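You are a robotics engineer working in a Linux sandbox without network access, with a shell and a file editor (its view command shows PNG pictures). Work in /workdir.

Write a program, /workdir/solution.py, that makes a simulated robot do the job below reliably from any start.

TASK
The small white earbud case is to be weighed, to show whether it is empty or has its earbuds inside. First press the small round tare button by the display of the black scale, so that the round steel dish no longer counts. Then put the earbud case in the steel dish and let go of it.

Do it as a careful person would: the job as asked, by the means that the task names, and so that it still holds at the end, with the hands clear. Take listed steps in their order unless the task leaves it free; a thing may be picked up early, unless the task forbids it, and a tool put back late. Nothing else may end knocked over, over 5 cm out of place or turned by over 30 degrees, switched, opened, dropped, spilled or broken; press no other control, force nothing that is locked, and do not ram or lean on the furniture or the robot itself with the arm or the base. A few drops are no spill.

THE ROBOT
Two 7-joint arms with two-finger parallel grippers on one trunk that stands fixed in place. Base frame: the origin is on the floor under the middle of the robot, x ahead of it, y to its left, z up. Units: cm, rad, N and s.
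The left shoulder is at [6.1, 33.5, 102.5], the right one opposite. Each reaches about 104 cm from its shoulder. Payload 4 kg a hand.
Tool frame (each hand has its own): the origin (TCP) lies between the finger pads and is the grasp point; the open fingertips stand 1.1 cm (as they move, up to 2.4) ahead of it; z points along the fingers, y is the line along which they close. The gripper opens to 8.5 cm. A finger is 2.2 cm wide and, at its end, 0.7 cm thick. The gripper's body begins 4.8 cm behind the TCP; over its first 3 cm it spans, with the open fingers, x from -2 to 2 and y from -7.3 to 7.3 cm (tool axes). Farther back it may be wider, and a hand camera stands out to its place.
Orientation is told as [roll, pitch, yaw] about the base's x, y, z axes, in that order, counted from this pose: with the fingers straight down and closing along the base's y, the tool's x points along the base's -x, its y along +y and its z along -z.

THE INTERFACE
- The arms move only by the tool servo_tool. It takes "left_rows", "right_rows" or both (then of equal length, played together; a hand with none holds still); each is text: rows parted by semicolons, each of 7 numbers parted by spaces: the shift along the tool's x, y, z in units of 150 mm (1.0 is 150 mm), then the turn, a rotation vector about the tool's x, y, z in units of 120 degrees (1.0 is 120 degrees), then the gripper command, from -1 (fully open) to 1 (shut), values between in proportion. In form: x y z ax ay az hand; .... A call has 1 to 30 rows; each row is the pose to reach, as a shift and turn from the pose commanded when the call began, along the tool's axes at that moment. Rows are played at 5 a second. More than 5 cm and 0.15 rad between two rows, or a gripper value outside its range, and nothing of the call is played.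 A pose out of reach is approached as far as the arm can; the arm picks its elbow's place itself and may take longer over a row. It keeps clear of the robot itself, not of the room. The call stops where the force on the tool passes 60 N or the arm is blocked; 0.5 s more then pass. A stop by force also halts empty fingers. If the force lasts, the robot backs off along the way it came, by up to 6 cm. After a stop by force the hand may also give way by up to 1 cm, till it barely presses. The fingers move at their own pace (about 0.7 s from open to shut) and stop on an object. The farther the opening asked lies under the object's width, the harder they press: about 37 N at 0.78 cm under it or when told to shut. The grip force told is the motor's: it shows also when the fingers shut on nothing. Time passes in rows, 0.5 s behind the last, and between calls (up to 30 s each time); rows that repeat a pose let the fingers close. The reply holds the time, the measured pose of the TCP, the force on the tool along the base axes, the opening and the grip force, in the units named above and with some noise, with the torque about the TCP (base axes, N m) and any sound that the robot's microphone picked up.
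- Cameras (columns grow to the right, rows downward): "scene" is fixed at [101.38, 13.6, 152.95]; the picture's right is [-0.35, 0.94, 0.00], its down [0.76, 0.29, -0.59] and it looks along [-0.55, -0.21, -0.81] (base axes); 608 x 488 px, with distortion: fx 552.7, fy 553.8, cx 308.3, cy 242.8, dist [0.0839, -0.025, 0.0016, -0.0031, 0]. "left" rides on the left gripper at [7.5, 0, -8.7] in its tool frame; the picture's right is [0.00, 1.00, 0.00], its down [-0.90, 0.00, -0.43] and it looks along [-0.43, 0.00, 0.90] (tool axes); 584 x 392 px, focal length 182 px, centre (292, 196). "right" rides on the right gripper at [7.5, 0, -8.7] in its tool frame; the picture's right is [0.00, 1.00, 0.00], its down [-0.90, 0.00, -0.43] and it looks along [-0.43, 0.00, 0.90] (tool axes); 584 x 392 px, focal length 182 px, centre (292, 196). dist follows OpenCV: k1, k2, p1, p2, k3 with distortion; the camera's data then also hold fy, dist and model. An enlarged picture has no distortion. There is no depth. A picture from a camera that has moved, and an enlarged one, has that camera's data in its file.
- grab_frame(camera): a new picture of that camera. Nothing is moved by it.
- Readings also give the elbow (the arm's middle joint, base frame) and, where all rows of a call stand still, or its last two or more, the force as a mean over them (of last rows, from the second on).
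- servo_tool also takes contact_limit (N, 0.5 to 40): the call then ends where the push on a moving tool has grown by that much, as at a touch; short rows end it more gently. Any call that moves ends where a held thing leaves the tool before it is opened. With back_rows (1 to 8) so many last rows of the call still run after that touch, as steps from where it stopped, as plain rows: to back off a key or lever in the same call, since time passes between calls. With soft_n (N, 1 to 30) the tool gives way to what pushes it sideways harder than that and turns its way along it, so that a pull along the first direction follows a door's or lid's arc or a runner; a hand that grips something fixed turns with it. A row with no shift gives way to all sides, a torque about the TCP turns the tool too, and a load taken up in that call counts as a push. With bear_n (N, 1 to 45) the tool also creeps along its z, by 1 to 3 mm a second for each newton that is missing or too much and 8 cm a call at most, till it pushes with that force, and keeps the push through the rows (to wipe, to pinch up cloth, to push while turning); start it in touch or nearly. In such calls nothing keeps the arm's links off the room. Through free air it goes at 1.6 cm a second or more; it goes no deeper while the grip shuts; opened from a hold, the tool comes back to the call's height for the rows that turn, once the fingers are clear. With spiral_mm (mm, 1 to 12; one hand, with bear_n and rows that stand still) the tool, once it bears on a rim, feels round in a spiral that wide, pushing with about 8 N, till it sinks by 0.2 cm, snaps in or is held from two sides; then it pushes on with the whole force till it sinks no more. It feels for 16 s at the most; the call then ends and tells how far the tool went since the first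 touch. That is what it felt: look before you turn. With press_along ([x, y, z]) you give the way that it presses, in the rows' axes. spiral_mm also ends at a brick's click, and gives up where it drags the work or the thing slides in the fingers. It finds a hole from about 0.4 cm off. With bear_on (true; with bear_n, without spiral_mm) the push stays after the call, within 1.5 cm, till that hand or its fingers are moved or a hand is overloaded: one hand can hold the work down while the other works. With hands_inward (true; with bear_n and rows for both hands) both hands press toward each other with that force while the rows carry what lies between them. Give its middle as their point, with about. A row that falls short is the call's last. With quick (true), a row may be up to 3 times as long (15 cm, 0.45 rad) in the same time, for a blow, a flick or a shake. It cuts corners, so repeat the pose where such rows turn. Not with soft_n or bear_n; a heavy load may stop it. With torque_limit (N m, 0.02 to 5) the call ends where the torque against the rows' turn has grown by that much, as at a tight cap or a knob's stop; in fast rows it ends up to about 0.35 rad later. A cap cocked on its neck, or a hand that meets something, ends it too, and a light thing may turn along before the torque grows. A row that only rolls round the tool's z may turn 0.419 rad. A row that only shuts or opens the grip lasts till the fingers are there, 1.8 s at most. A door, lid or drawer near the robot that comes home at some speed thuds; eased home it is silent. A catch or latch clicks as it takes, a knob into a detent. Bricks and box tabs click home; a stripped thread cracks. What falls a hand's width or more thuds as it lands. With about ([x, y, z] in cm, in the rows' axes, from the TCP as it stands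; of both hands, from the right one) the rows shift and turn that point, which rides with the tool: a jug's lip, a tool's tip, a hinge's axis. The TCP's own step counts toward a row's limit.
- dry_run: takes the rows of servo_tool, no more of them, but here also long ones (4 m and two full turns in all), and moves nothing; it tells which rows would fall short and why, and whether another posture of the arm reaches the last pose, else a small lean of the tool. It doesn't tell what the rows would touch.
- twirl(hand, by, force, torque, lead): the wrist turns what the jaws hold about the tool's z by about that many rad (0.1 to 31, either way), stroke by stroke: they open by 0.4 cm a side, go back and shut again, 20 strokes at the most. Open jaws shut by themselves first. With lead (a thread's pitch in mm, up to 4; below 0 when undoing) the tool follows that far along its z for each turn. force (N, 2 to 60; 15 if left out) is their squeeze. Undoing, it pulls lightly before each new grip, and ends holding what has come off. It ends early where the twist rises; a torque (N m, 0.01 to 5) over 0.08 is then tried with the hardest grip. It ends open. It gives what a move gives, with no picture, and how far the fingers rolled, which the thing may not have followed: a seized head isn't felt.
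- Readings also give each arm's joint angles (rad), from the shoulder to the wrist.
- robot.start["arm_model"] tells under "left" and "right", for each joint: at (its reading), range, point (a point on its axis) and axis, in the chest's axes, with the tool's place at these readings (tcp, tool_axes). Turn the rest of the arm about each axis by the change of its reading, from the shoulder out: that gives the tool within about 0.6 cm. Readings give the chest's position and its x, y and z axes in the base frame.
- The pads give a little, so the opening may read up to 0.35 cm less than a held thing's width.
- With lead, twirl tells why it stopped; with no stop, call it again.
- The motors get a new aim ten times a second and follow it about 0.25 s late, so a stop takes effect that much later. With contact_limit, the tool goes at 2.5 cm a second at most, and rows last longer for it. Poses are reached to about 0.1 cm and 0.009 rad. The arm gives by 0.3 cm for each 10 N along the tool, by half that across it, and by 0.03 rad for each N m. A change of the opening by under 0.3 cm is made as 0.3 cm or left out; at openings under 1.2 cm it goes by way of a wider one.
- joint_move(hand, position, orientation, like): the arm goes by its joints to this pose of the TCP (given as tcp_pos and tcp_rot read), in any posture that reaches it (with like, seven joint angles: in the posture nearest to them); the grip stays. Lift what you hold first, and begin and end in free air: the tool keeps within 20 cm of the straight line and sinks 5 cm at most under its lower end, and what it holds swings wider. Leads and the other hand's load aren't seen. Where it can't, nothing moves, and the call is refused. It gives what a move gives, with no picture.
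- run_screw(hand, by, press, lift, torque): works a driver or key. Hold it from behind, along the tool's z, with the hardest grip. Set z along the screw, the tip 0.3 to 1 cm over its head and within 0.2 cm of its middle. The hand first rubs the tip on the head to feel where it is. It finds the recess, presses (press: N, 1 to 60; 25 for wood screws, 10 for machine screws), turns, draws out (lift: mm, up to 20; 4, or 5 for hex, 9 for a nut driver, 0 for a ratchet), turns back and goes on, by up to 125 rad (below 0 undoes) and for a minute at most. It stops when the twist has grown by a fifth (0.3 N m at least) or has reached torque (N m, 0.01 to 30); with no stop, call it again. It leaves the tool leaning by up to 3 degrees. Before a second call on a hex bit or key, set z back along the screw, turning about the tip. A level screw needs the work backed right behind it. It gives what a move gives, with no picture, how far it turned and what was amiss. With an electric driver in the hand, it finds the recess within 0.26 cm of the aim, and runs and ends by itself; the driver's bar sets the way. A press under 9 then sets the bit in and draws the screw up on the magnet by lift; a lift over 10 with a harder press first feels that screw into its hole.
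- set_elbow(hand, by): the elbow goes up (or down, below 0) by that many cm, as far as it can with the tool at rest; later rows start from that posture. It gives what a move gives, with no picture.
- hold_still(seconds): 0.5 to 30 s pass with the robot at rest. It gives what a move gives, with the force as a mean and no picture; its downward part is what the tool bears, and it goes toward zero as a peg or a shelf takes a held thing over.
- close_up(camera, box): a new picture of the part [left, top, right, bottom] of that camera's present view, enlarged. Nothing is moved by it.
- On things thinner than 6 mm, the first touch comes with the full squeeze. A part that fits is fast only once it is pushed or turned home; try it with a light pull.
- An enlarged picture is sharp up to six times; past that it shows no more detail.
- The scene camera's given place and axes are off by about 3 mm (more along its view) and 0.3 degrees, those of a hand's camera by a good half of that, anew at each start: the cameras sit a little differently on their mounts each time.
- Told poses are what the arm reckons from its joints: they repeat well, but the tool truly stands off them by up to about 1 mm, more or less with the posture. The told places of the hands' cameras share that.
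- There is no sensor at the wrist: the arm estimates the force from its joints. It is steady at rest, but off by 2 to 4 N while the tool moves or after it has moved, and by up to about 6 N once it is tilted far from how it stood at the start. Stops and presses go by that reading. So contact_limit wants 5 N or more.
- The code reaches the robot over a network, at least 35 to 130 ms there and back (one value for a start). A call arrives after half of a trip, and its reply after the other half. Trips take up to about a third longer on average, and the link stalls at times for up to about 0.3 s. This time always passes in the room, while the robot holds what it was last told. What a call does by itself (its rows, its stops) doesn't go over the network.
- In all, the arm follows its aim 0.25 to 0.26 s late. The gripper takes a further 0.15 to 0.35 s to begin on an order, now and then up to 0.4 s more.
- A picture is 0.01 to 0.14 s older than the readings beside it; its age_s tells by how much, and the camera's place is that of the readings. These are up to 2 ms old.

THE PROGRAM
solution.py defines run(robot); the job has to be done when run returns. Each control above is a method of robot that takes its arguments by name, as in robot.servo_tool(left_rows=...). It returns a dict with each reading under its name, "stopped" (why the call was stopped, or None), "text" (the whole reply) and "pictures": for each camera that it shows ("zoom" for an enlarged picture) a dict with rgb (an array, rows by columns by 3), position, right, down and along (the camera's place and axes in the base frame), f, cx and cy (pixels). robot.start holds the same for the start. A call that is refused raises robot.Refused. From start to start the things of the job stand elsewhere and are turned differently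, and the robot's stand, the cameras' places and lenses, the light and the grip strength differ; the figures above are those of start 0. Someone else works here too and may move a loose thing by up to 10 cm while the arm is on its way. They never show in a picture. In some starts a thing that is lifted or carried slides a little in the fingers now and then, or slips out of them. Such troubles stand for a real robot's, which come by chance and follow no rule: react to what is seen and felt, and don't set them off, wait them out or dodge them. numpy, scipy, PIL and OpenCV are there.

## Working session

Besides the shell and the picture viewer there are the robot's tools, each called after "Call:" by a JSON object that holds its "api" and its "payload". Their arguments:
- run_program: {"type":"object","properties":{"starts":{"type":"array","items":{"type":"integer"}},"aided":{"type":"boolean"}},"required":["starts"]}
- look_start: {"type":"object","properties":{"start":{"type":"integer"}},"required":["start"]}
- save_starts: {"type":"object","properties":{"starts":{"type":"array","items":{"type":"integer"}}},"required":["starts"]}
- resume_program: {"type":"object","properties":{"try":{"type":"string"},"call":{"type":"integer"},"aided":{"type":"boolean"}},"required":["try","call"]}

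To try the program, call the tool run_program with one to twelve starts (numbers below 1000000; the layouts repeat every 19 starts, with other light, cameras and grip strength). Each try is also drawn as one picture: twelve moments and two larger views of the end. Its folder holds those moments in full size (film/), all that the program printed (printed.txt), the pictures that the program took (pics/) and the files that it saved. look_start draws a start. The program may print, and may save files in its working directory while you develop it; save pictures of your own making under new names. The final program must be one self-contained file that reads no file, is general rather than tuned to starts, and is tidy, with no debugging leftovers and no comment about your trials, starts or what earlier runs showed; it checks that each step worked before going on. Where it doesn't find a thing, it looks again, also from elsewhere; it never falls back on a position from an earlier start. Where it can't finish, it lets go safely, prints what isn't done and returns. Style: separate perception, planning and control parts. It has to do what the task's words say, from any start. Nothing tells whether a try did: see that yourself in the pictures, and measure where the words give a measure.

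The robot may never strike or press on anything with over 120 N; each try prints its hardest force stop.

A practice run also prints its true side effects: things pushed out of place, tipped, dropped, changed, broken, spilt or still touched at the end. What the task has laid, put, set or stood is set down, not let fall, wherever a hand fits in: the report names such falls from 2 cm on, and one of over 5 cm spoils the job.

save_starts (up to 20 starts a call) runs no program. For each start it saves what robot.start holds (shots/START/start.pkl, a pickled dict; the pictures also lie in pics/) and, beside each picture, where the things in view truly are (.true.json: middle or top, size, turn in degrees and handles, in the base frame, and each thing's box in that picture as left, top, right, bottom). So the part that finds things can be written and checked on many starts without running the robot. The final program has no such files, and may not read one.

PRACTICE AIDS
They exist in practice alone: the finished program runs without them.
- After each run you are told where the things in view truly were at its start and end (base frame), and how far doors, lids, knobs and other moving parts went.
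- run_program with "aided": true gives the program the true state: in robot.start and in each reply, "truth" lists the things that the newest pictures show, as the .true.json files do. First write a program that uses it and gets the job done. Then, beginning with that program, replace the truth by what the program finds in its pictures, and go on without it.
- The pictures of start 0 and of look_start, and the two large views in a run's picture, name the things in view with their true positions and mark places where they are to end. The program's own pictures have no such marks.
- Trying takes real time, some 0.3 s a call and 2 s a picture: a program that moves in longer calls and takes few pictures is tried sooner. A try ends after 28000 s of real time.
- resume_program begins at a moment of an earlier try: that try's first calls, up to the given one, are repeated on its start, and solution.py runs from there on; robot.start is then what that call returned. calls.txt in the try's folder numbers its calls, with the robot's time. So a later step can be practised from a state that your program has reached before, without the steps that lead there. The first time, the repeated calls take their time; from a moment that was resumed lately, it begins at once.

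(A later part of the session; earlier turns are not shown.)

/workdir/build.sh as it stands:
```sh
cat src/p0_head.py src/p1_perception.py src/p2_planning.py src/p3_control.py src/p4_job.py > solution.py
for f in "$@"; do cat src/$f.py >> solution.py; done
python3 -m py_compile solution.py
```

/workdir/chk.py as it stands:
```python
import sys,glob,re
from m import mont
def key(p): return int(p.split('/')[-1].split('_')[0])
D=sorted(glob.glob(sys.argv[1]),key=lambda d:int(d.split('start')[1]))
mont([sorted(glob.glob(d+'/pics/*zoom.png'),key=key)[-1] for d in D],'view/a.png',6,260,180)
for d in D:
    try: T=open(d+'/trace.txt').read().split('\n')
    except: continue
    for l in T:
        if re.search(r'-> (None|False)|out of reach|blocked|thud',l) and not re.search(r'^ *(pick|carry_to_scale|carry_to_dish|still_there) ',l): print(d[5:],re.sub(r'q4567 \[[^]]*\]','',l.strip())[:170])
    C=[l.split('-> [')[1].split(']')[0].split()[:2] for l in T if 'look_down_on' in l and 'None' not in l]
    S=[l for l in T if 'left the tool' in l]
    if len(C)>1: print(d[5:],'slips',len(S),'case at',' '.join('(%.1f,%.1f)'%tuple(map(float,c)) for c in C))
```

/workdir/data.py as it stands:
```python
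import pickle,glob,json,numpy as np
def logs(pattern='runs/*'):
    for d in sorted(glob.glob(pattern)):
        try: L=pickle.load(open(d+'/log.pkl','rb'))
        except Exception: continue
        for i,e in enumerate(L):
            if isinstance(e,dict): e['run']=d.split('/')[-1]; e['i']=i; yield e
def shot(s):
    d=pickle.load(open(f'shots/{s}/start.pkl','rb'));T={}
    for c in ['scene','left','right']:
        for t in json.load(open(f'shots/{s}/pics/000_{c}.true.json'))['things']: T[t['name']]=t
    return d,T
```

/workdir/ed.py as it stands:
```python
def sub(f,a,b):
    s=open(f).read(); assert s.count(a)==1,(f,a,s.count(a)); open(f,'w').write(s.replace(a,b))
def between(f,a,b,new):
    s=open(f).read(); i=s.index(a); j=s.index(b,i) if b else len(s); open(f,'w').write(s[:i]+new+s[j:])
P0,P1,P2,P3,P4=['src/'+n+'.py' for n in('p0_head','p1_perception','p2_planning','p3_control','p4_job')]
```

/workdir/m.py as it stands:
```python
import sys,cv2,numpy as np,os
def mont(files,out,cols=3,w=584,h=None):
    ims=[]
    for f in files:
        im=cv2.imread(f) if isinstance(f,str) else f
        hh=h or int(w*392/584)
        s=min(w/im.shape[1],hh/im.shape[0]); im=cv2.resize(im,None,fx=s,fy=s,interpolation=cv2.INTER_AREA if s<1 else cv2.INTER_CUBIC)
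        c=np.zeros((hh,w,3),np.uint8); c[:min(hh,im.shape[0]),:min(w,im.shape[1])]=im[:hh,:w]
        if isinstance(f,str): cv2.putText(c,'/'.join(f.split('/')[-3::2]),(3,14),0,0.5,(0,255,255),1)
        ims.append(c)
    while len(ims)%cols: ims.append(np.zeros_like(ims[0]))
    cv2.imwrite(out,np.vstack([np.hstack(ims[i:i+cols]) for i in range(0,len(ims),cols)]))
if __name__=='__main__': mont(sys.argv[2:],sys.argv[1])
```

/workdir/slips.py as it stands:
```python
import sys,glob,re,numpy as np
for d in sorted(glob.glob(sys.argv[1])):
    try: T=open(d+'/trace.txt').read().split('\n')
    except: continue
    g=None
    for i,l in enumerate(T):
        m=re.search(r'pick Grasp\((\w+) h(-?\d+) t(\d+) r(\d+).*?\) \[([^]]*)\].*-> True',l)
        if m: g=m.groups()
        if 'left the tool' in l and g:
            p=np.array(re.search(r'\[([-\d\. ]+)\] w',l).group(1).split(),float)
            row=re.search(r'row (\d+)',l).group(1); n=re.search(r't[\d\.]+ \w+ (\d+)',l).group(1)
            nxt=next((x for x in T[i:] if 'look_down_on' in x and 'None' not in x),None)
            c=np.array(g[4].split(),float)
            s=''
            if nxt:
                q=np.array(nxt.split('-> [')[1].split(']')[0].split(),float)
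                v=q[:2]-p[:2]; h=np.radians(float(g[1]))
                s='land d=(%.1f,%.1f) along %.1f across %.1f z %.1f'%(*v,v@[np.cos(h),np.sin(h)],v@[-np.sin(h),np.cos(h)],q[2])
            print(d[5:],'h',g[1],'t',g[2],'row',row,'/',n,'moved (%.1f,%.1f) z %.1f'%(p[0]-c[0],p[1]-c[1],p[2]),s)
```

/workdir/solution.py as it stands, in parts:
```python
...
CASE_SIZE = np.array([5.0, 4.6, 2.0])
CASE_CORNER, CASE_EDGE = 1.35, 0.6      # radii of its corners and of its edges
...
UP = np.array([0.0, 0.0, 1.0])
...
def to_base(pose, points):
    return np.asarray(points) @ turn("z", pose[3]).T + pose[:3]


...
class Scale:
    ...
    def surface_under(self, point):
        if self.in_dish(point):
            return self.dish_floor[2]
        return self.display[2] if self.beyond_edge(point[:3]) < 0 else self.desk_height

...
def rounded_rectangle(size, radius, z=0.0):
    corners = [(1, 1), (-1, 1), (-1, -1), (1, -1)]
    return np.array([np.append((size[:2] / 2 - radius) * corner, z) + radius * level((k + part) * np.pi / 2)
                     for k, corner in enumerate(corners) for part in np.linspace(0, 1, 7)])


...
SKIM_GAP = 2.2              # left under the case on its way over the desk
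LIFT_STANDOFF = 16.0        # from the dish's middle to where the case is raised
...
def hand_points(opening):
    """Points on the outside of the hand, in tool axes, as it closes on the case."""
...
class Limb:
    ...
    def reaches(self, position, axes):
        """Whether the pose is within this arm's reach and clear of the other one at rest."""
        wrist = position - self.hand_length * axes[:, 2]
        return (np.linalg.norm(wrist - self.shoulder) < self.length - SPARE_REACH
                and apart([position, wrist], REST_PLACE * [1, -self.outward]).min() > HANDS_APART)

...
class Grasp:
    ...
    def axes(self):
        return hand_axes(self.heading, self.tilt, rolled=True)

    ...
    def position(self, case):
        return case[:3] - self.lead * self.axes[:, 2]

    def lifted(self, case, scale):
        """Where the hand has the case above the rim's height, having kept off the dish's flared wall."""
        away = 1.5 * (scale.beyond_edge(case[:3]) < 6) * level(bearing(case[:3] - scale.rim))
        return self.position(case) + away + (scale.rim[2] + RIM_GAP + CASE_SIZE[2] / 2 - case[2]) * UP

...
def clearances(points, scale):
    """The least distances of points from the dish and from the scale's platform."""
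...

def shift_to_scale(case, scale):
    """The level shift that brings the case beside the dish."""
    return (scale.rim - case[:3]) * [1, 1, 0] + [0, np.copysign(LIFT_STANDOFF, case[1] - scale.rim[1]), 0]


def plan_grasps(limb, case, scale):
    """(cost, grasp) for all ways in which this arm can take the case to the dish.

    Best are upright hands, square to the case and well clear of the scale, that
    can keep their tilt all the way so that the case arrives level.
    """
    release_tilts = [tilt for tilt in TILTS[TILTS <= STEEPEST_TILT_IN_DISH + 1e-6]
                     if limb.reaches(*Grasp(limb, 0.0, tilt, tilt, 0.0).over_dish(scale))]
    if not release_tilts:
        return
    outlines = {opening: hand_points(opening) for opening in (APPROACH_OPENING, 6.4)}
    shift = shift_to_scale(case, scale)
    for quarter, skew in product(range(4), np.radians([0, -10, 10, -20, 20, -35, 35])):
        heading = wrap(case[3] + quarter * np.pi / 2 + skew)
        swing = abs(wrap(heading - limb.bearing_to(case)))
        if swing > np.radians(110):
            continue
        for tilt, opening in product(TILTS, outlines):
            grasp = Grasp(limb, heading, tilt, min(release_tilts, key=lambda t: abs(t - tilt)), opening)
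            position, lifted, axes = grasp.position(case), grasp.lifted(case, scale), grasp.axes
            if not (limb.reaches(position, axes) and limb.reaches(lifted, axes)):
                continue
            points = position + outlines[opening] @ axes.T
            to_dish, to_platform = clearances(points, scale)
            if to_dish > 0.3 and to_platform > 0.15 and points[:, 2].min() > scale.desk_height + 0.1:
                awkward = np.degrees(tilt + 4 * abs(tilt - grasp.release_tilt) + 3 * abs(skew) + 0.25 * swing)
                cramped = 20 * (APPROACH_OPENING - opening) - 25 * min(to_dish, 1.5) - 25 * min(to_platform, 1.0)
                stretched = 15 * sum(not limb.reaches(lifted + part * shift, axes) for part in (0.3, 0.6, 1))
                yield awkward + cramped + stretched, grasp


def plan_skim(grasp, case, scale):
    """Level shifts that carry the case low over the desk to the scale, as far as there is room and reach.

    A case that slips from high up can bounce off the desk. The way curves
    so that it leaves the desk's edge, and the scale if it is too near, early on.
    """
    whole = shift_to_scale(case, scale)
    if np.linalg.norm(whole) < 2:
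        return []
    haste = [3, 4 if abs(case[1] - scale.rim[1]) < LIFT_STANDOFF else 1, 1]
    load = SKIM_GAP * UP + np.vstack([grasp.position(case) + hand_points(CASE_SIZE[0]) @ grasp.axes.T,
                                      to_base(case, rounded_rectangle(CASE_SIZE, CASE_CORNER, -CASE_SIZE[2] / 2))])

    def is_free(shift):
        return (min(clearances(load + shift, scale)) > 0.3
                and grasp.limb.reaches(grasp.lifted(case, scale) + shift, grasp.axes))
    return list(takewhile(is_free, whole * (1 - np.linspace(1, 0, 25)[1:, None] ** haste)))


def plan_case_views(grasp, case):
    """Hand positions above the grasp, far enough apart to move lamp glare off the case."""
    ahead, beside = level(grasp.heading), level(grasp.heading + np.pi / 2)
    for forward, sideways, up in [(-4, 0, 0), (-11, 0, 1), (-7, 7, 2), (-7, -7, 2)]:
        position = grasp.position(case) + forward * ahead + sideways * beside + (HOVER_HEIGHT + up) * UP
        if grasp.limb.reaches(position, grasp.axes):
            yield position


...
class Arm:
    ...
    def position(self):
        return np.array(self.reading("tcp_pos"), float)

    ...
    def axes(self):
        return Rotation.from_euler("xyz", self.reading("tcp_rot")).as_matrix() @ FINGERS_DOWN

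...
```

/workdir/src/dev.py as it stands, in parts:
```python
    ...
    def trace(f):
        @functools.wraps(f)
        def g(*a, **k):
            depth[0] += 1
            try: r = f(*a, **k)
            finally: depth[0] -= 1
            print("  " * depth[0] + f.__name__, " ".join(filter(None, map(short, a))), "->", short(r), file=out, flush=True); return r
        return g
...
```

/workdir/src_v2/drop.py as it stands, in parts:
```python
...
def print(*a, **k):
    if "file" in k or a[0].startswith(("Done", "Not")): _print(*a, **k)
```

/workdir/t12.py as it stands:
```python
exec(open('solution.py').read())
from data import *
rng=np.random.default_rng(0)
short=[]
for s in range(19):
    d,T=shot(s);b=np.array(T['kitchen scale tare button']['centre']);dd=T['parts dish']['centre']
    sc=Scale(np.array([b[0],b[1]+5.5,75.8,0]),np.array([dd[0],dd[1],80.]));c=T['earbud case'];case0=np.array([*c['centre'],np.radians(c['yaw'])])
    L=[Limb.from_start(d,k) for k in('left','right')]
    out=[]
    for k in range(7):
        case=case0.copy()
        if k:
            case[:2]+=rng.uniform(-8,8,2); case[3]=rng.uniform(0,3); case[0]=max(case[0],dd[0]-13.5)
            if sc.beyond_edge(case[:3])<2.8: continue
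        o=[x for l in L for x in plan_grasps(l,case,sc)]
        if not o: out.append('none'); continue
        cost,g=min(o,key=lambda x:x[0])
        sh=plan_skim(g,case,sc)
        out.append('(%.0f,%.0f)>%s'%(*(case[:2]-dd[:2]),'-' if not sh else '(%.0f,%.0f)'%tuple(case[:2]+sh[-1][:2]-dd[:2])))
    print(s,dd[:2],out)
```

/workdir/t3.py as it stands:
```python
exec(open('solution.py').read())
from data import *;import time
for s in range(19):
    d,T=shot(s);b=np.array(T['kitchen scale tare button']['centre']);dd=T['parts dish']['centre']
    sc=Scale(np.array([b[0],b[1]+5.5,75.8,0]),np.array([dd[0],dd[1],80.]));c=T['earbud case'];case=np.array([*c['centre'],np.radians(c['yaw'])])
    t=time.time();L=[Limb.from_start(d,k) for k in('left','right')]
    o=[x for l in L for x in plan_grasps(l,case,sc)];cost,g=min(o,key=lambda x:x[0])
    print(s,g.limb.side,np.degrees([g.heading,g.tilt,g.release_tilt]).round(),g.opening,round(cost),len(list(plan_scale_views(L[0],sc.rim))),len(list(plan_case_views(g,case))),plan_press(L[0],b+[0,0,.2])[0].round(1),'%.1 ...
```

```bash
cd /workdir && python3 chk.py 'runs/012*'; python3 slips.py 'runs/012*'; grep -h "contact_limit': 8" runs/012*/trace.txt | sed 's/q4567 \[[^]]*\]//' | cut -c1-200; for s in 68 74; do echo; tail -22 runs/012_start$s/trace.txt | sed 's/<<run_path>[^]]*\]//; s/q4567 \[[^]]*\]//' | cut -c1-200; done
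```

```text
012_start62 slips 0 case at (66.9,-36.5) (70.2,-27.4)
012_start63 slips 0 case at (57.1,-25.2) (55.2,-30.5)
012_start64 slips 1 case at (91.4,-13.2) (84.1,-12.9)
012_start65 slips 1 case at (57.8,-18.4) (62.4,-17.2)
012_start66 slips 0 case at (76.1,-23.2) (74.0,-31.2)
012_start68 set_down Grasp(right h62 t10 r10 o7.6) -> False
012_start68 slips 1 case at (76.7,-34.3) (76.7,-34.0)
012_start69 slips 0 case at (80.4,-26.7) (79.4,-17.7)
012_start72 slips 1 case at (84.2,-9.8) (73.3,-10.7)
012_start74 case_is_weighed  -> False
012_start74 slips 5 case at (80.1,-11.9) (76.1,-11.1) (74.5,-11.0) (66.3,-10.9) (73.6,-10.0)
012_start64 h 3 t 32 row 6 / 24 moved (-9.7,0.6) z 78.7 land d=(2.4,-0.3) along 2.4 across -0.4 z 74.9
012_start65 h 24 t 10 row 5 / 24 moved (5.5,1.2) z 78.7 land d=(-0.9,-0.0) along -0.8 across 0.3 z 75.0
012_start68 h 62 t 10 row 3 / 3 moved (-6.1,38.9) z 86.2 
012_start72 h 10 t 20 row 5 / 5 moved (-8.8,-1.2) z 84.7 land d=(-2.0,0.3) along -2.0 across 0.7 z 75.1
012_start74 h 34 t 12 row 4 / 24 moved (-5.1,-0.1) z 78.7 land d=(1.1,0.9) along 1.4 across 0.1 z 75.0
012_start74 h 34 t 7 row 2 / 24 moved (-2.1,-0.1) z 78.6 land d=(0.5,0.2) along 0.5 across -0.2 z 75.0
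012_start74 h 37 t 5 row 17 / 24 moved (-8.3,0.0) z 78.6 land d=(0.1,0.1) along 0.2 across 0.0 z 75.0
012_start74 h 44 t 2 row 6 / 11 moved (-0.3,9.2) z 84.2 land d=(7.6,-8.4) along -0.3 across -11.3 z 75.0
012_start74 h -16 t 2 row 11 / 11 moved (-7.8,15.1) z 84.2 
  play t56.6 right 24 {'contact_limit': 8} [ 70.47 -11.12  78.78] w 5.0 F [-0.1, 0.3, -1.7]  
  play t63.8 right 24 {'contact_limit': 8} [65.38 -6.   78.62] w 4.99 F [-0.5, -1.3, 0.5]  
  play t45.5 right 24 {'contact_limit': 8} [ 81.69 -12.65  78.73] w 3.56 F [0.5, 0.8, 2.2]  ['stopped in row 6 (right hand): the held thing left the tool; the commanded pose is now the measured one']
  play t71.4 right 24 {'contact_limit': 8} [ 74.91 -10.97  78.71] w 5.0 F [1.2, 1.2, 1.1]  
  play t44.3 right 24 {'contact_limit': 8} [ 63.3  -17.23  78.74] w 2.39 F [-1.7, -1.6, 0.8]  ['stopped in row 5 (right hand): the held thing left the tool; the commanded pose is now the measured one'
  play t70.9 right 24 {'contact_limit': 8} [ 70.36 -11.19  78.69] w 4.59 F [-0.8, -0.9, 0.5]  
  play t60.5 right 24 {'contact_limit': 8} [ 75.27 -10.65  78.68] w 5.0 F [1.7, -0.8, 1.1]  
  play t53.4 right 24 {'contact_limit': 8} [70.52 -1.16 78.79] w 4.59 F [-0.3, -0.4, -0.4]  
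  play t68.3 right 24 {'contact_limit': 8} [ 70.88 -11.04  78.79] w 4.61 F [0.9, 0.2, 0.6]  
  play t58.4 right 24 {'contact_limit': 8} [74.64 -0.55 78.74] w 4.99 F [-0.8, -4.2, -1.3]  
  play t53.5 right 24 {'contact_limit': 8} [ 75.44 -10.55  78.75] w 4.6 F [-0.5, 2.3, -1.6]  
  play t47.5 right 24 {'contact_limit': 8} [ 75.37 -11.01  78.85] w 4.6 F [-0.3, 0.6, -1.7]  
  play t72.6 right 24 {'contact_limit': 8} [ 75.48 -11.17  78.94] w 4.6 F [-1.1, 2.4, -2.6]  
  play t49.5 right 24 {'contact_limit': 8} [75.58 -6.48 78.63] w 4.6 F [-0.8, 0.1, -0.2]  
  play t42.5 right 24 {'contact_limit': 8} [ 74.94 -12.    78.69] w 3.51 F [1.1, -0.6, -0.1]  ['stopped in row 4 (right hand): the held thing left the tool; the commanded pose is now the measured one'
  play t63.5 right 24 {'contact_limit': 8} [ 73.93 -11.17  78.62] w 0.0 F [0.8, -0.8, -0.7]  ['stopped in row 2 (right hand): the held thing left the tool; the commanded pose is now the measured one']
  play t85.7 right 24 {'contact_limit': 8} [ 66.14 -11.01  78.63] w 3.51 F [0.2, -2.0, -0.2]  ['stopped in row 17 (right hand): the held thing left the tool; the commanded pose is now the measured one
  play t147.3 right 24 {'contact_limit': 8} [ 65.77 -10.96  78.49] w 5.0 F [-0.8, 0.0, -1.9]  

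carry_to_scale Grasp(right h62 t10 r10 o7.6) [ 76.71 -34.    75.06   1.07] -> True
  play t72.7 right 11  [70.58  4.92 84.43] w 4.61 F [0.8, 0.2, -0.3]  
      refit_dish [] [71.24  5.03 80.06] -> [70.98  5.03 80.06]
    find_dish [] [70.84  5.03 80.06] 20.0 [80.06197217336866] -> [70.98  5.03 80.06]
  track_dish [] [70.84  5.03 80.06] -> [70.98  5.03 80.06]
carry_to_dish Grasp(right h62 t10 r10 o7.6) -> True
  play t75.9 right 21 {'contact_limit': 5} [70.72  4.88 81.71] w 0.0 F [1.3, 0.1, 4.9]  ['stopped in row 13 (right hand): the force on the tool changed by as much as was asked; the commanded pose now 
set_down Grasp(right h62 t10 r10 o7.6) -> False
play t77.9 right 3  [70.65  4.93 86.22] w 0.0 F [0.7, -0.7, -0.4]  ['stopped in row 3 (right hand): the held thing left the tool; the commanded pose is now the measured one']
play t79.1 right 3  [69.9   4.49 88.02] w 0.0 F [0.8, 0.3, 0.1]  
play t80.7 right 1  [69.79  4.45 88.01] w 8.51 F [1.3, 0.9, 0.3]  
  play t85.7 right 22  [ 44.07 -41.97 104.12] w 8.51 F [2.4, 1.2, 0.2]  
  play t89.5 left 16  [56.1   5.04 96.15] w 8.48 F [-0.8, -0.4, -1.6]  
      refit_dish [] [70.64  4.83 80.06] -> [70.8   5.09 80.06]
    find_dish [] [70.84  5.03 80.06] 20.0 [80.06197217336866] -> [70.8   5.09 80.06]
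  track_dish [] [70.84  5.03 80.06] True -> [70.8   5.09 80.06]
  refit_dish [] [70.8   5.09 80.06] True -> [70.84  5.06 80.06]
  find_display [70.84  5.06 80.06] -> [60.44  5.05 75.86 -0.  ]
  read_display [60.44  5.05 75.86 -0.  ] -> weight
  dish_is_filled  -> True
case_is_weighed  -> True
play t93.5 left 16  [ 44.05  42.08 104.05] w 8.48 F [1.0, 1.6, 0.1]  

  still_there [ 73.58 -10.02  74.96   1.29] -> [ 73.6  -10.06  74.96   1.29]
  play t140.1 right 1  [ 73.56 -10.02  76.28] w 5.0 F [0.2, -1.4, 0.7]  
pick Grasp(right h-16 t2 r2 o7.6) [ 73.57 -10.01  74.96   1.29] -> True
  play t141.3 right 3  [73.47 -9.99 78.54] w 5.0 F [0.4, 0.0, -0.5]  
  play t147.3 right 24 {'contact_limit': 8} [ 65.77 -10.96  78.49] w 5.0 F [-0.8, 0.0, -1.9]  
  play t148.8 right 5  [ 65.81 -10.93  84.26] w 5.0 F [-0.2, -0.5, -1.9]  
carry_to_scale Grasp(right h-16 t2 r2 o7.6) [ 73.57 -10.01  74.96   1.29] -> True
  play t151.5 right 11  [65.78  5.08 84.2 ] w 3.4 F [0.8, -0.9, 0.0]  ['stopped in row 11 (right hand): the held thing left the tool; the commanded pose is now the measured one']
carry_to_dish Grasp(right h-16 t2 r2 o7.6) -> False
play t154.3 right 3  [65.78  5.04 88.07] w 0.0 F [0.8, -0.5, 0.0]  
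play t155.9 right 1  [65.76  5.05 88.02] w 8.51 F [0.6, -0.5, 0.1]  
  play t160.8 right 22  [ 44.11 -42.05 103.9 ] w 8.47 F [0.0, -0.2, -0.4]  
  play t164.6 left 16  [51.04  5.01 96.14] w 8.51 F [-0.4, 0.5, 1.2]  
      refit_dish [] [65.82  4.86 79.96] -> [65.78  5.07 79.96]
    find_dish [] [65.82  5.06 79.96] 20.0 [79.96197217336865] -> [65.78  5.07 79.96]
  track_dish [] [65.82  5.06 79.96] True -> [65.78  5.07 79.96]
  refit_dish [] [65.78  5.07 79.96] True -> [65.85  5.07 79.96]
  find_display [65.85  5.07 79.96] -> [55.5   5.06 75.76 -0.  ]
  read_display [55.5   5.06 75.76 -0.  ] -> weight
  dish_is_filled  -> True
case_is_weighed  -> True
play t168.7 left 16  [ 44.15  42.06 104.02] w 8.51 F [0.8, 0.3, -0.9]  
```

View /workdir/view/a.png

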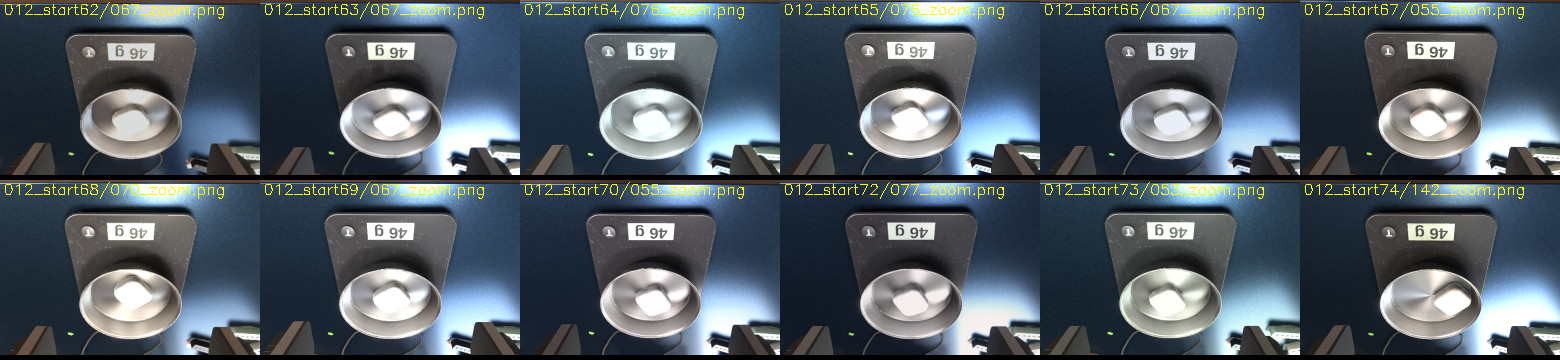

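```bash
cd /workdir && python3 - <<'EOF'
from ed import *
between(P2,"def shift_to_scale(case, scale):","def plan_grasps(limb, case, scale):",'''def way_to_scale(case, scale):
    """Level shifts, step by step, that bring the case beside the dish.

    The way curves so that it leaves the desk's edge, and the scale if that is too near, early on.
    """
    aside = case[1] - scale.rim[1]
    whole = np.array([scale.rim[0] - case[0], np.copysign(LIFT_STANDOFF, aside) - aside, 0.0])
    haste = [3, 4 if abs(aside) < LIFT_STANDOFF else 1, 1]
    return whole * (1 - np.linspace(1, 0, 25)[1:, None] ** haste)


''')
sub(P2,"    shift = shift_to_scale(case, scale)\n","    shifts = way_to_scale(case, scale)[5::6]\n")
sub(P2,"stretched = 15 * sum(not limb.reaches(lifted + part * shift, axes) for part in (0.3, 0.6, 1))","stretched = 15 * sum(not limb.reaches(lifted + shift, axes) for shift in shifts)")
between(P2,"def plan_skim(grasp, case, scale):","def plan_case_views(grasp, case):",'''def plan_skim(grasp, case, scale):
    """As much of the way to the scale as the case can go just above the desk.

    A case that slips from higher up can bounce far, and off the desk.
    """
    load = SKIM_GAP * UP + np.vstack([grasp.position(case) + hand_points(CASE_SIZE[0]) @ grasp.axes.T,
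                                      to_base(case, rounded_rectangle(CASE_SIZE, CASE_CORNER, -CASE_SIZE[2] / 2))])

    def is_free(shift):
        return (min(clearances(load + shift, scale)) > 0.3
                and grasp.limb.reaches(grasp.lifted(case, scale) + shift, grasp.axes))
    shifts = way_to_scale(case, scale)
    return list(takewhile(is_free, shifts)) if np.linalg.norm(shifts[-1]) > 2 else []


''')
EOF
sh build.sh; python3 t12.py | sed 's/>(-\?0,-16)//g' | grep '>'; python3 t3.py; python3 -m pyflakes solution.py 2>&1 | head; awk 'length>120{print FILENAME":"FNR": "length}' solution.py; grep -n "surface_under\|bright_inside\|fit_display\|\.middle\|HOVER_HEIGHT\|BUTTON_TRAVEL" solution.py; wc -l solution.py
```

```text
0 right [-8. 18. 18.] 7.6 -40 6 4 [65.4 -0.5 78.4] 0.4s
1 right [-34.  15.  15.] 7.6 -37 7 4 [60.4  4.5 78.4] 0.4s
2 left [-11.  20.  20.] 7.6 -37 6 4 [65.4  4.5 78.4] 0.4s
3 right [-20.  10.  10.] 7.6 -48 7 4 [60.4 -0.5 78.4] 0.3s
4 right [-39.   7.   7.] 7.6 -44 8 4 [55.4  4.5 78.4] 0.2s
5 right [ 2. 10. 10.] 7.6 -51 7 4 [60.4 -0.5 78.4] 0.3s
6 right [11.  7.  7.] 7.6 -55 8 4 [55.4  4.5 78.4] 0.3s
7 right [ 4. 32. 32.] 7.6 -28 6 4 [65.4 -0.5 78.4] 0.2s
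8 right [24. 10. 10.] 7.6 -51 7 4 [60.4 -0.5 78.4] 0.4s
9 right [47. 18. 18.] 7.6 -35 6 4 [65.4 -0.5 78.4] 0.3s
10 right [-5. 20. 20.] 7.6 -40 7 4 [60.4  9.5 78.4] 0.3s
11 right [-29.  10.  10.] 7.6 -45 7 4 [60.4 -0.5 78.4] 0.3s
12 right [49. 28. 28.] 7.6 -24 7 4 [65.4  9.5 78.4] 0.3s
13 right [-9. 18. 18.] 7.6 -43 6 4 [65.4 -0.5 78.4] 0.3s
14 right [7. 2. 2.] 7.6 -57 7 4 [55.4 -0.5 78.4] 0.3s
15 right [ 9. 20. 20.] 7.6 -31 6 4 [65.4 -0.5 78.4] 0.2s
16 right [10. 22. 22.] 7.6 -39 6 4 [65.4  4.5 78.4] 0.3s
17 right [34. 12. 12.] 7.6 -46 7 4 [55.4 -0.5 78.4] 0.3s
18 right [14. 28. 28.] 7.6 -33 7 4 [65.4  9.5 78.4] 0.4s
python3.13: No module named pyflakes
27:BUTTON_RADIUS, BUTTON_TRAVEL = 0.9, 0.2
90:    def surface_under(self, point):
203:        self.middle = (points[:, 2].min() + points[:, 2].max()) / 2
227:def ring_response(flat, radius, blur, noise, bright_inside):
231:    order = 1 if bright_inside else 2
334:    seen = max((fit_display(view, pose) for _, pose in guesses[:8]), key=lambda s: s.support)
338:def fit_display(view, pose):
361:    seen = fit_display(view, display)
417:        height = scale.desk_height + CASE_SIZE[2] / 2 + posture.middle
421:            start = point + raised * (point - view.position) / (point - view.position)[2] - posture.middle * UP
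457:HOVER_HEIGHT = 10.0
560:        if limb.reaches(position + HOVER_HEIGHT * UP, axes):
673:        position = grasp.position(case) + forward * ahead + sideways * beside + (HOVER_HEIGHT + up) * UP
922:            arm.rise_to(position[2] + HOVER_HEIGHT)
926:        felt = arm.position[2] - position[2] + BUTTON_TRAVEL
1151 solution.py
```

```bash
cd /workdir && python3 - <<'EOF'
from ed import *
between(P0,"    def surface_under(self, point):","    def set_platform_height","")
EOF
sh build.sh; python3 - <<'EOF'
import ast,re,collections
src=open('solution.py').read(); t=ast.parse(src)
names=set()
for n in ast.walk(t):
    if isinstance(n,(ast.FunctionDef,ast.ClassDef)): names.add(n.name)
    if isinstance(n,ast.Name) and isinstance(n.ctx,ast.Store): names.add(n.id)
    if isinstance(n,ast.Attribute) and isinstance(n.ctx,ast.Store): names.add(n.attr)
    if isinstance(n,ast.arg): names.add(n.arg)
    if isinstance(n,ast.alias): names.add(n.asname or n.name)
print([n for n in names if len(re.findall(r'\b'+re.escape(n)+r'\b',src))<2])
for f in ast.walk(t):
    if isinstance(f,ast.FunctionDef):
        st={n.id for n in ast.walk(f) if isinstance(n,ast.Name) and isinstance(n.ctx,ast.Store)}|{a.arg for a in f.args.args}
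        ld={n.id for n in ast.walk(f) if isinstance(n,ast.Name) and isinstance(n.ctx,ast.Load)}
        u=st-ld-{'_','self'}
        if u: print(f.name,u)
EOF
sed -n '/^def clearances/,/^# Control/p' solution.py; sed -n '/    def carry(self/,$p' solution.py; grep -n "open(\|import \|truth\|start [0-9]" solution.py
```

```text
[]
rim_outline {'view', 'pose'}
display_outline {'view', 'pose'}
def clearances(points, scale):
    """The least distances of points from the dish and from the scale's platform."""
    def distance(sideways, above):
        outside = np.hypot(np.maximum(sideways, 0), np.maximum(above, 0))
        return np.min(outside + np.minimum(np.maximum(sideways, above), 0))
    return (distance(apart(points, scale.rim) - DISH_RADIUS, points[:, 2] - scale.rim[2]),
            distance(scale.beyond_edge(points), points[:, 2] - scale.display[2]))


def way_to_scale(case, scale):
    """Level shifts, step by step, that bring the case beside the dish.

    The way curves so that it leaves the desk's edge, and the scale if that is too near, early on.
    """
    aside = case[1] - scale.rim[1]
    whole = np.array([scale.rim[0] - case[0], np.copysign(LIFT_STANDOFF, aside) - aside, 0.0])
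    haste = [3, 4 if abs(aside) < LIFT_STANDOFF else 1, 1]
    return whole * (1 - np.linspace(1, 0, 25)[1:, None] ** haste)


def plan_grasps(limb, case, scale):
    """(cost, grasp) for all ways in which this arm can take the case to the dish.

    Best are upright hands, square to the case and well clear of the scale, that
    can keep their tilt all the way so that the case arrives level.
    """
    release_tilts = [tilt for tilt in TILTS[TILTS <= STEEPEST_TILT_IN_DISH + 1e-6]
                     if limb.reaches(*Grasp(limb, 0.0, tilt, tilt, 0.0).over_dish(scale))]
    if not release_tilts:
        return
    outlines = {opening: hand_points(opening) for opening in (APPROACH_OPENING, 6.4)}
    shifts = way_to_scale(case, scale)[5::6]
    for quarter, skew in product(range(4), np.radians([0, -10, 10, -20, 20, -35, 35])):
        heading = wrap(case[3] + quarter * np.pi / 2 + skew)
        swing = abs(wrap(heading - limb.bearing_to(case)))
        if swing > np.radians(110):
            continue
        for tilt, opening in product(TILTS, outlines):
            grasp = Grasp(limb, heading, tilt, min(release_tilts, key=lambda t: abs(t - tilt)), opening)
            position, lifted, axes = grasp.position(case), grasp.lifted(case, scale), grasp.axes
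            if not (limb.reaches(position, axes) and limb.reaches(lifted, axes)):
                continue
            points = position + outlines[opening] @ axes.T
            to_dish, to_platform = clearances(points, scale)
            if to_dish > 0.3 and to_platform > 0.15 and points[:, 2].min() > scale.desk_height + 0.1:
                awkward = np.degrees(tilt + 4 * abs(tilt - grasp.release_tilt) + 3 * abs(skew) + 0.25 * swing)
                cramped = 20 * (APPROACH_OPENING - opening) - 25 * min(to_dish, 1.5) - 25 * min(to_platform, 1.0)
                stretched = 15 * sum(not limb.reaches(lifted + shift, axes) for shift in shifts)
                yield awkward + cramped + stretched, grasp


def plan_skim(grasp, case, scale):
    """As much of the way to the scale as the case can go just above the desk.

    A case that slips from higher up can bounce far, and off the desk.
    """
    load = SKIM_GAP * UP + np.vstack([grasp.position(case) + hand_points(CASE_SIZE[0]) @ grasp.axes.T,
                                      to_base(case, rounded_rectangle(CASE_SIZE, CASE_CORNER, -CASE_SIZE[2] / 2))])

    def is_free(shift):
        return (min(clearances(load + shift, scale)) > 0.3
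                and grasp.limb.reaches(grasp.lifted(case, scale) + shift, grasp.axes))
    shifts = way_to_scale(case, scale)
    return list(takewhile(is_free, shifts)) if np.linalg.norm(shifts[-1]) > 2 else []


def plan_case_views(grasp, case):
    """Hand positions above the grasp, far enough apart to move lamp glare off the case."""
    ahead, beside = level(grasp.heading), level(grasp.heading + np.pi / 2)
    for forward, sideways, up in [(-4, 0, 0), (-11, 0, 1), (-7, 7, 2), (-7, -7, 2)]:
        position = grasp.position(case) + forward * ahead + sideways * beside + (HOVER_HEIGHT + up) * UP
        if grasp.limb.reaches(position, grasp.axes):
            yield position


# ======================================================================
# Control: the robot's arms and cameras
    def carry(self, position, axes):
        """Move with the case; tells whether it is still in the hand."""
        arm = self.carrier
        for _ in range(2):
            if arm.move(position, axes, pace=2.5) and arm.holds_something():
                return True
            arm.wait(1.0)
            if not arm.holds_something():
                return False
        raise Unfinished("the way to the dish is blocked")

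    def carry_to_scale(self, grasp, case):
        """Bring the case beside the dish and just higher than its rim; tells whether it came along."""
        arm = self.carrier
        top, shifts = grasp.lifted(case, self.scale), plan_skim(grasp, case, self.scale)
        if shifts:
            if not self.carry(arm.position + SKIM_GAP * UP, grasp.axes):
                return False
            arm.play([(arm.position + shift, grasp.axes) for shift in shifts], contact_limit=8)
            top[:2] = arm.position[:2]
        return arm.holds_something() and self.carry(top, grasp.axes)

    def carry_to_dish(self, grasp):
        """Centre the case over the dish as seen now; tells whether it came along."""
        arm = self.carrier
        for _ in range(3):
            if not self.carry(*grasp.over_dish(self.scale)):
                return False
            for name in (arm.side, "scene"):
                rim = track_dish([self.cameras.grab(name)], self.scale.rim, height_known=True)
                if rim is not None:
                    break
            if rim is None or apart(rim, self.scale.rim) < 1.5:
                break
            self.scale.rim = rim
        return True

    def set_down(self, grasp):
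        """Lower the case until the dish's floor bears it, and let go; tells whether it was held that far."""
        arm = self.carrier
        position, _ = grasp.release(self.scale)
        for force in (5, 6, 7):
            before = arm.position[2]
            arm.feel(position - 1.0 * UP, force, pace=0.3)
            if not arm.holds_something() or arm.position[2] < position[2] + 0.3 or before - arm.position[2] < 0.15:
                break
        arm.wait(0.5)
        if not arm.holds_something():
            return False
        if not -0.8 < arm.position[2] - position[2] < 2.0:
            raise Unfinished("the dish's floor was not felt where it was seen")
        arm.grip(min(arm.reading("width") + 1.8, FULL_OPENING))
        return True

    def transfer_case(self):
        """One attempt to move the case; tells whether it got as far as the dish."""
        plan = self.hover_over(self.search_for_case())
        if plan is None:
            return False
        grasp, case = plan
        arm, picked = self.carrier, self.pick(grasp, case)
        if picked:
            if not (self.carry_to_scale(grasp, case) and self.carry_to_dish(grasp) and self.set_down(grasp)):
                print("The case slipped out of the fingers.")
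            self.last_seen = arm.position
        else:
            self.failed.append(plan)
        arm.rise_to(self.desk_height + 14)
        arm.grip(FULL_OPENING)
        return picked and apart(self.last_seen, self.scale.rim) < DISH_RADIUS + 6

    def weigh(self):
        for _ in range(CARRY_ATTEMPTS):
            if self.transfer_case() and self.case_is_weighed():
                return
            print("Looking for the case again.")
        raise Unfinished("the earbud case could not be brought into the dish")


def run(robot):
    job = Job(robot)
    try:
        job.tare()
        job.weigh()
        print("Done: the earbud case lies in the dish of the tared scale.")
    except (Unfinished, robot.Refused) as reason:
        left = "putting the case in the dish" if job.tared else "taring the scale and putting the case in the dish"
        print(f"Not done: {left} ({reason}).")
    with suppress(robot.Refused):
        job.wind_up()
6:from contextlib import suppress
7:from dataclasses import dataclass
8:from itertools import product, takewhile
10:import cv2
11:import numpy as np
12:from scipy.spatial import ConvexHull
13:from scipy.spatial.transform import Rotation
```

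```bash
cd /workdir && python3 - <<'EOF'
import glob,re,numpy as np
out=[]
for d in sorted(glob.glob('runs/0*')):
    try: T=open(d+'/trace.txt').read().split('\n')
    except: continue
    z=None
    for i,l in enumerate(T):
        if re.match(r'pick .*True',l):
            m=re.search(r'\[([-\d\. ]+)\] w ([\d\.]+)',T[i-1]); z=float(m.group(1).split()[2]); w=m.group(2)
        if re.match(r'set_down .*True',l) and z:
            m=re.search(r'\[([-\d\. ]+)\] w ([\d\.]+)',T[i-2]); 
            out.append((round(float(m.group(1).split()[2])-z-3.2,2),d[5:],w,m.group(2)))
out.sort(); print(len(out)); print(out[:5]); print(out[-10:])
EOF
```

```text
55
[(-0.04, '011_start63', '4.99', '4.99'), (-0.03, '006_start25', '5.0', '5.0'), (-0.03, '006_start35', '4.6', '4.6'), (-0.03, '010_start37', '4.99', '4.99'), (-0.03, '012_start66', '5.0', '5.0')]
[(0.03, '010_start36', '4.6', '4.6'), (0.03, '011_start58', '4.59', '4.59'), (0.04, '009_start1', '4.99', '4.99'), (0.04, '011_start90', '5.0', '5.0'), (0.06, '005_start23', '4.61', '4.61'), (0.09, '006_start27', '5.0', '5.0'), (0.12, '010_start50', '4.61', '4.61'), (0.27, '012_start72', '4.6', '4.6'), (0.36, '011_start61', '4.61', '4.61'), (0.47, '009_start13', '5.36', '5.36')]
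```

```bash
cd /workdir && sh build.sh && tail -3 solution.py && md5sum solution.py
```

```text
        print(f"Not done: {left} ({reason}).")
    with suppress(robot.Refused):
        job.wind_up()
51e6cc13975db303402c8ba79a1c604a  solution.py
```

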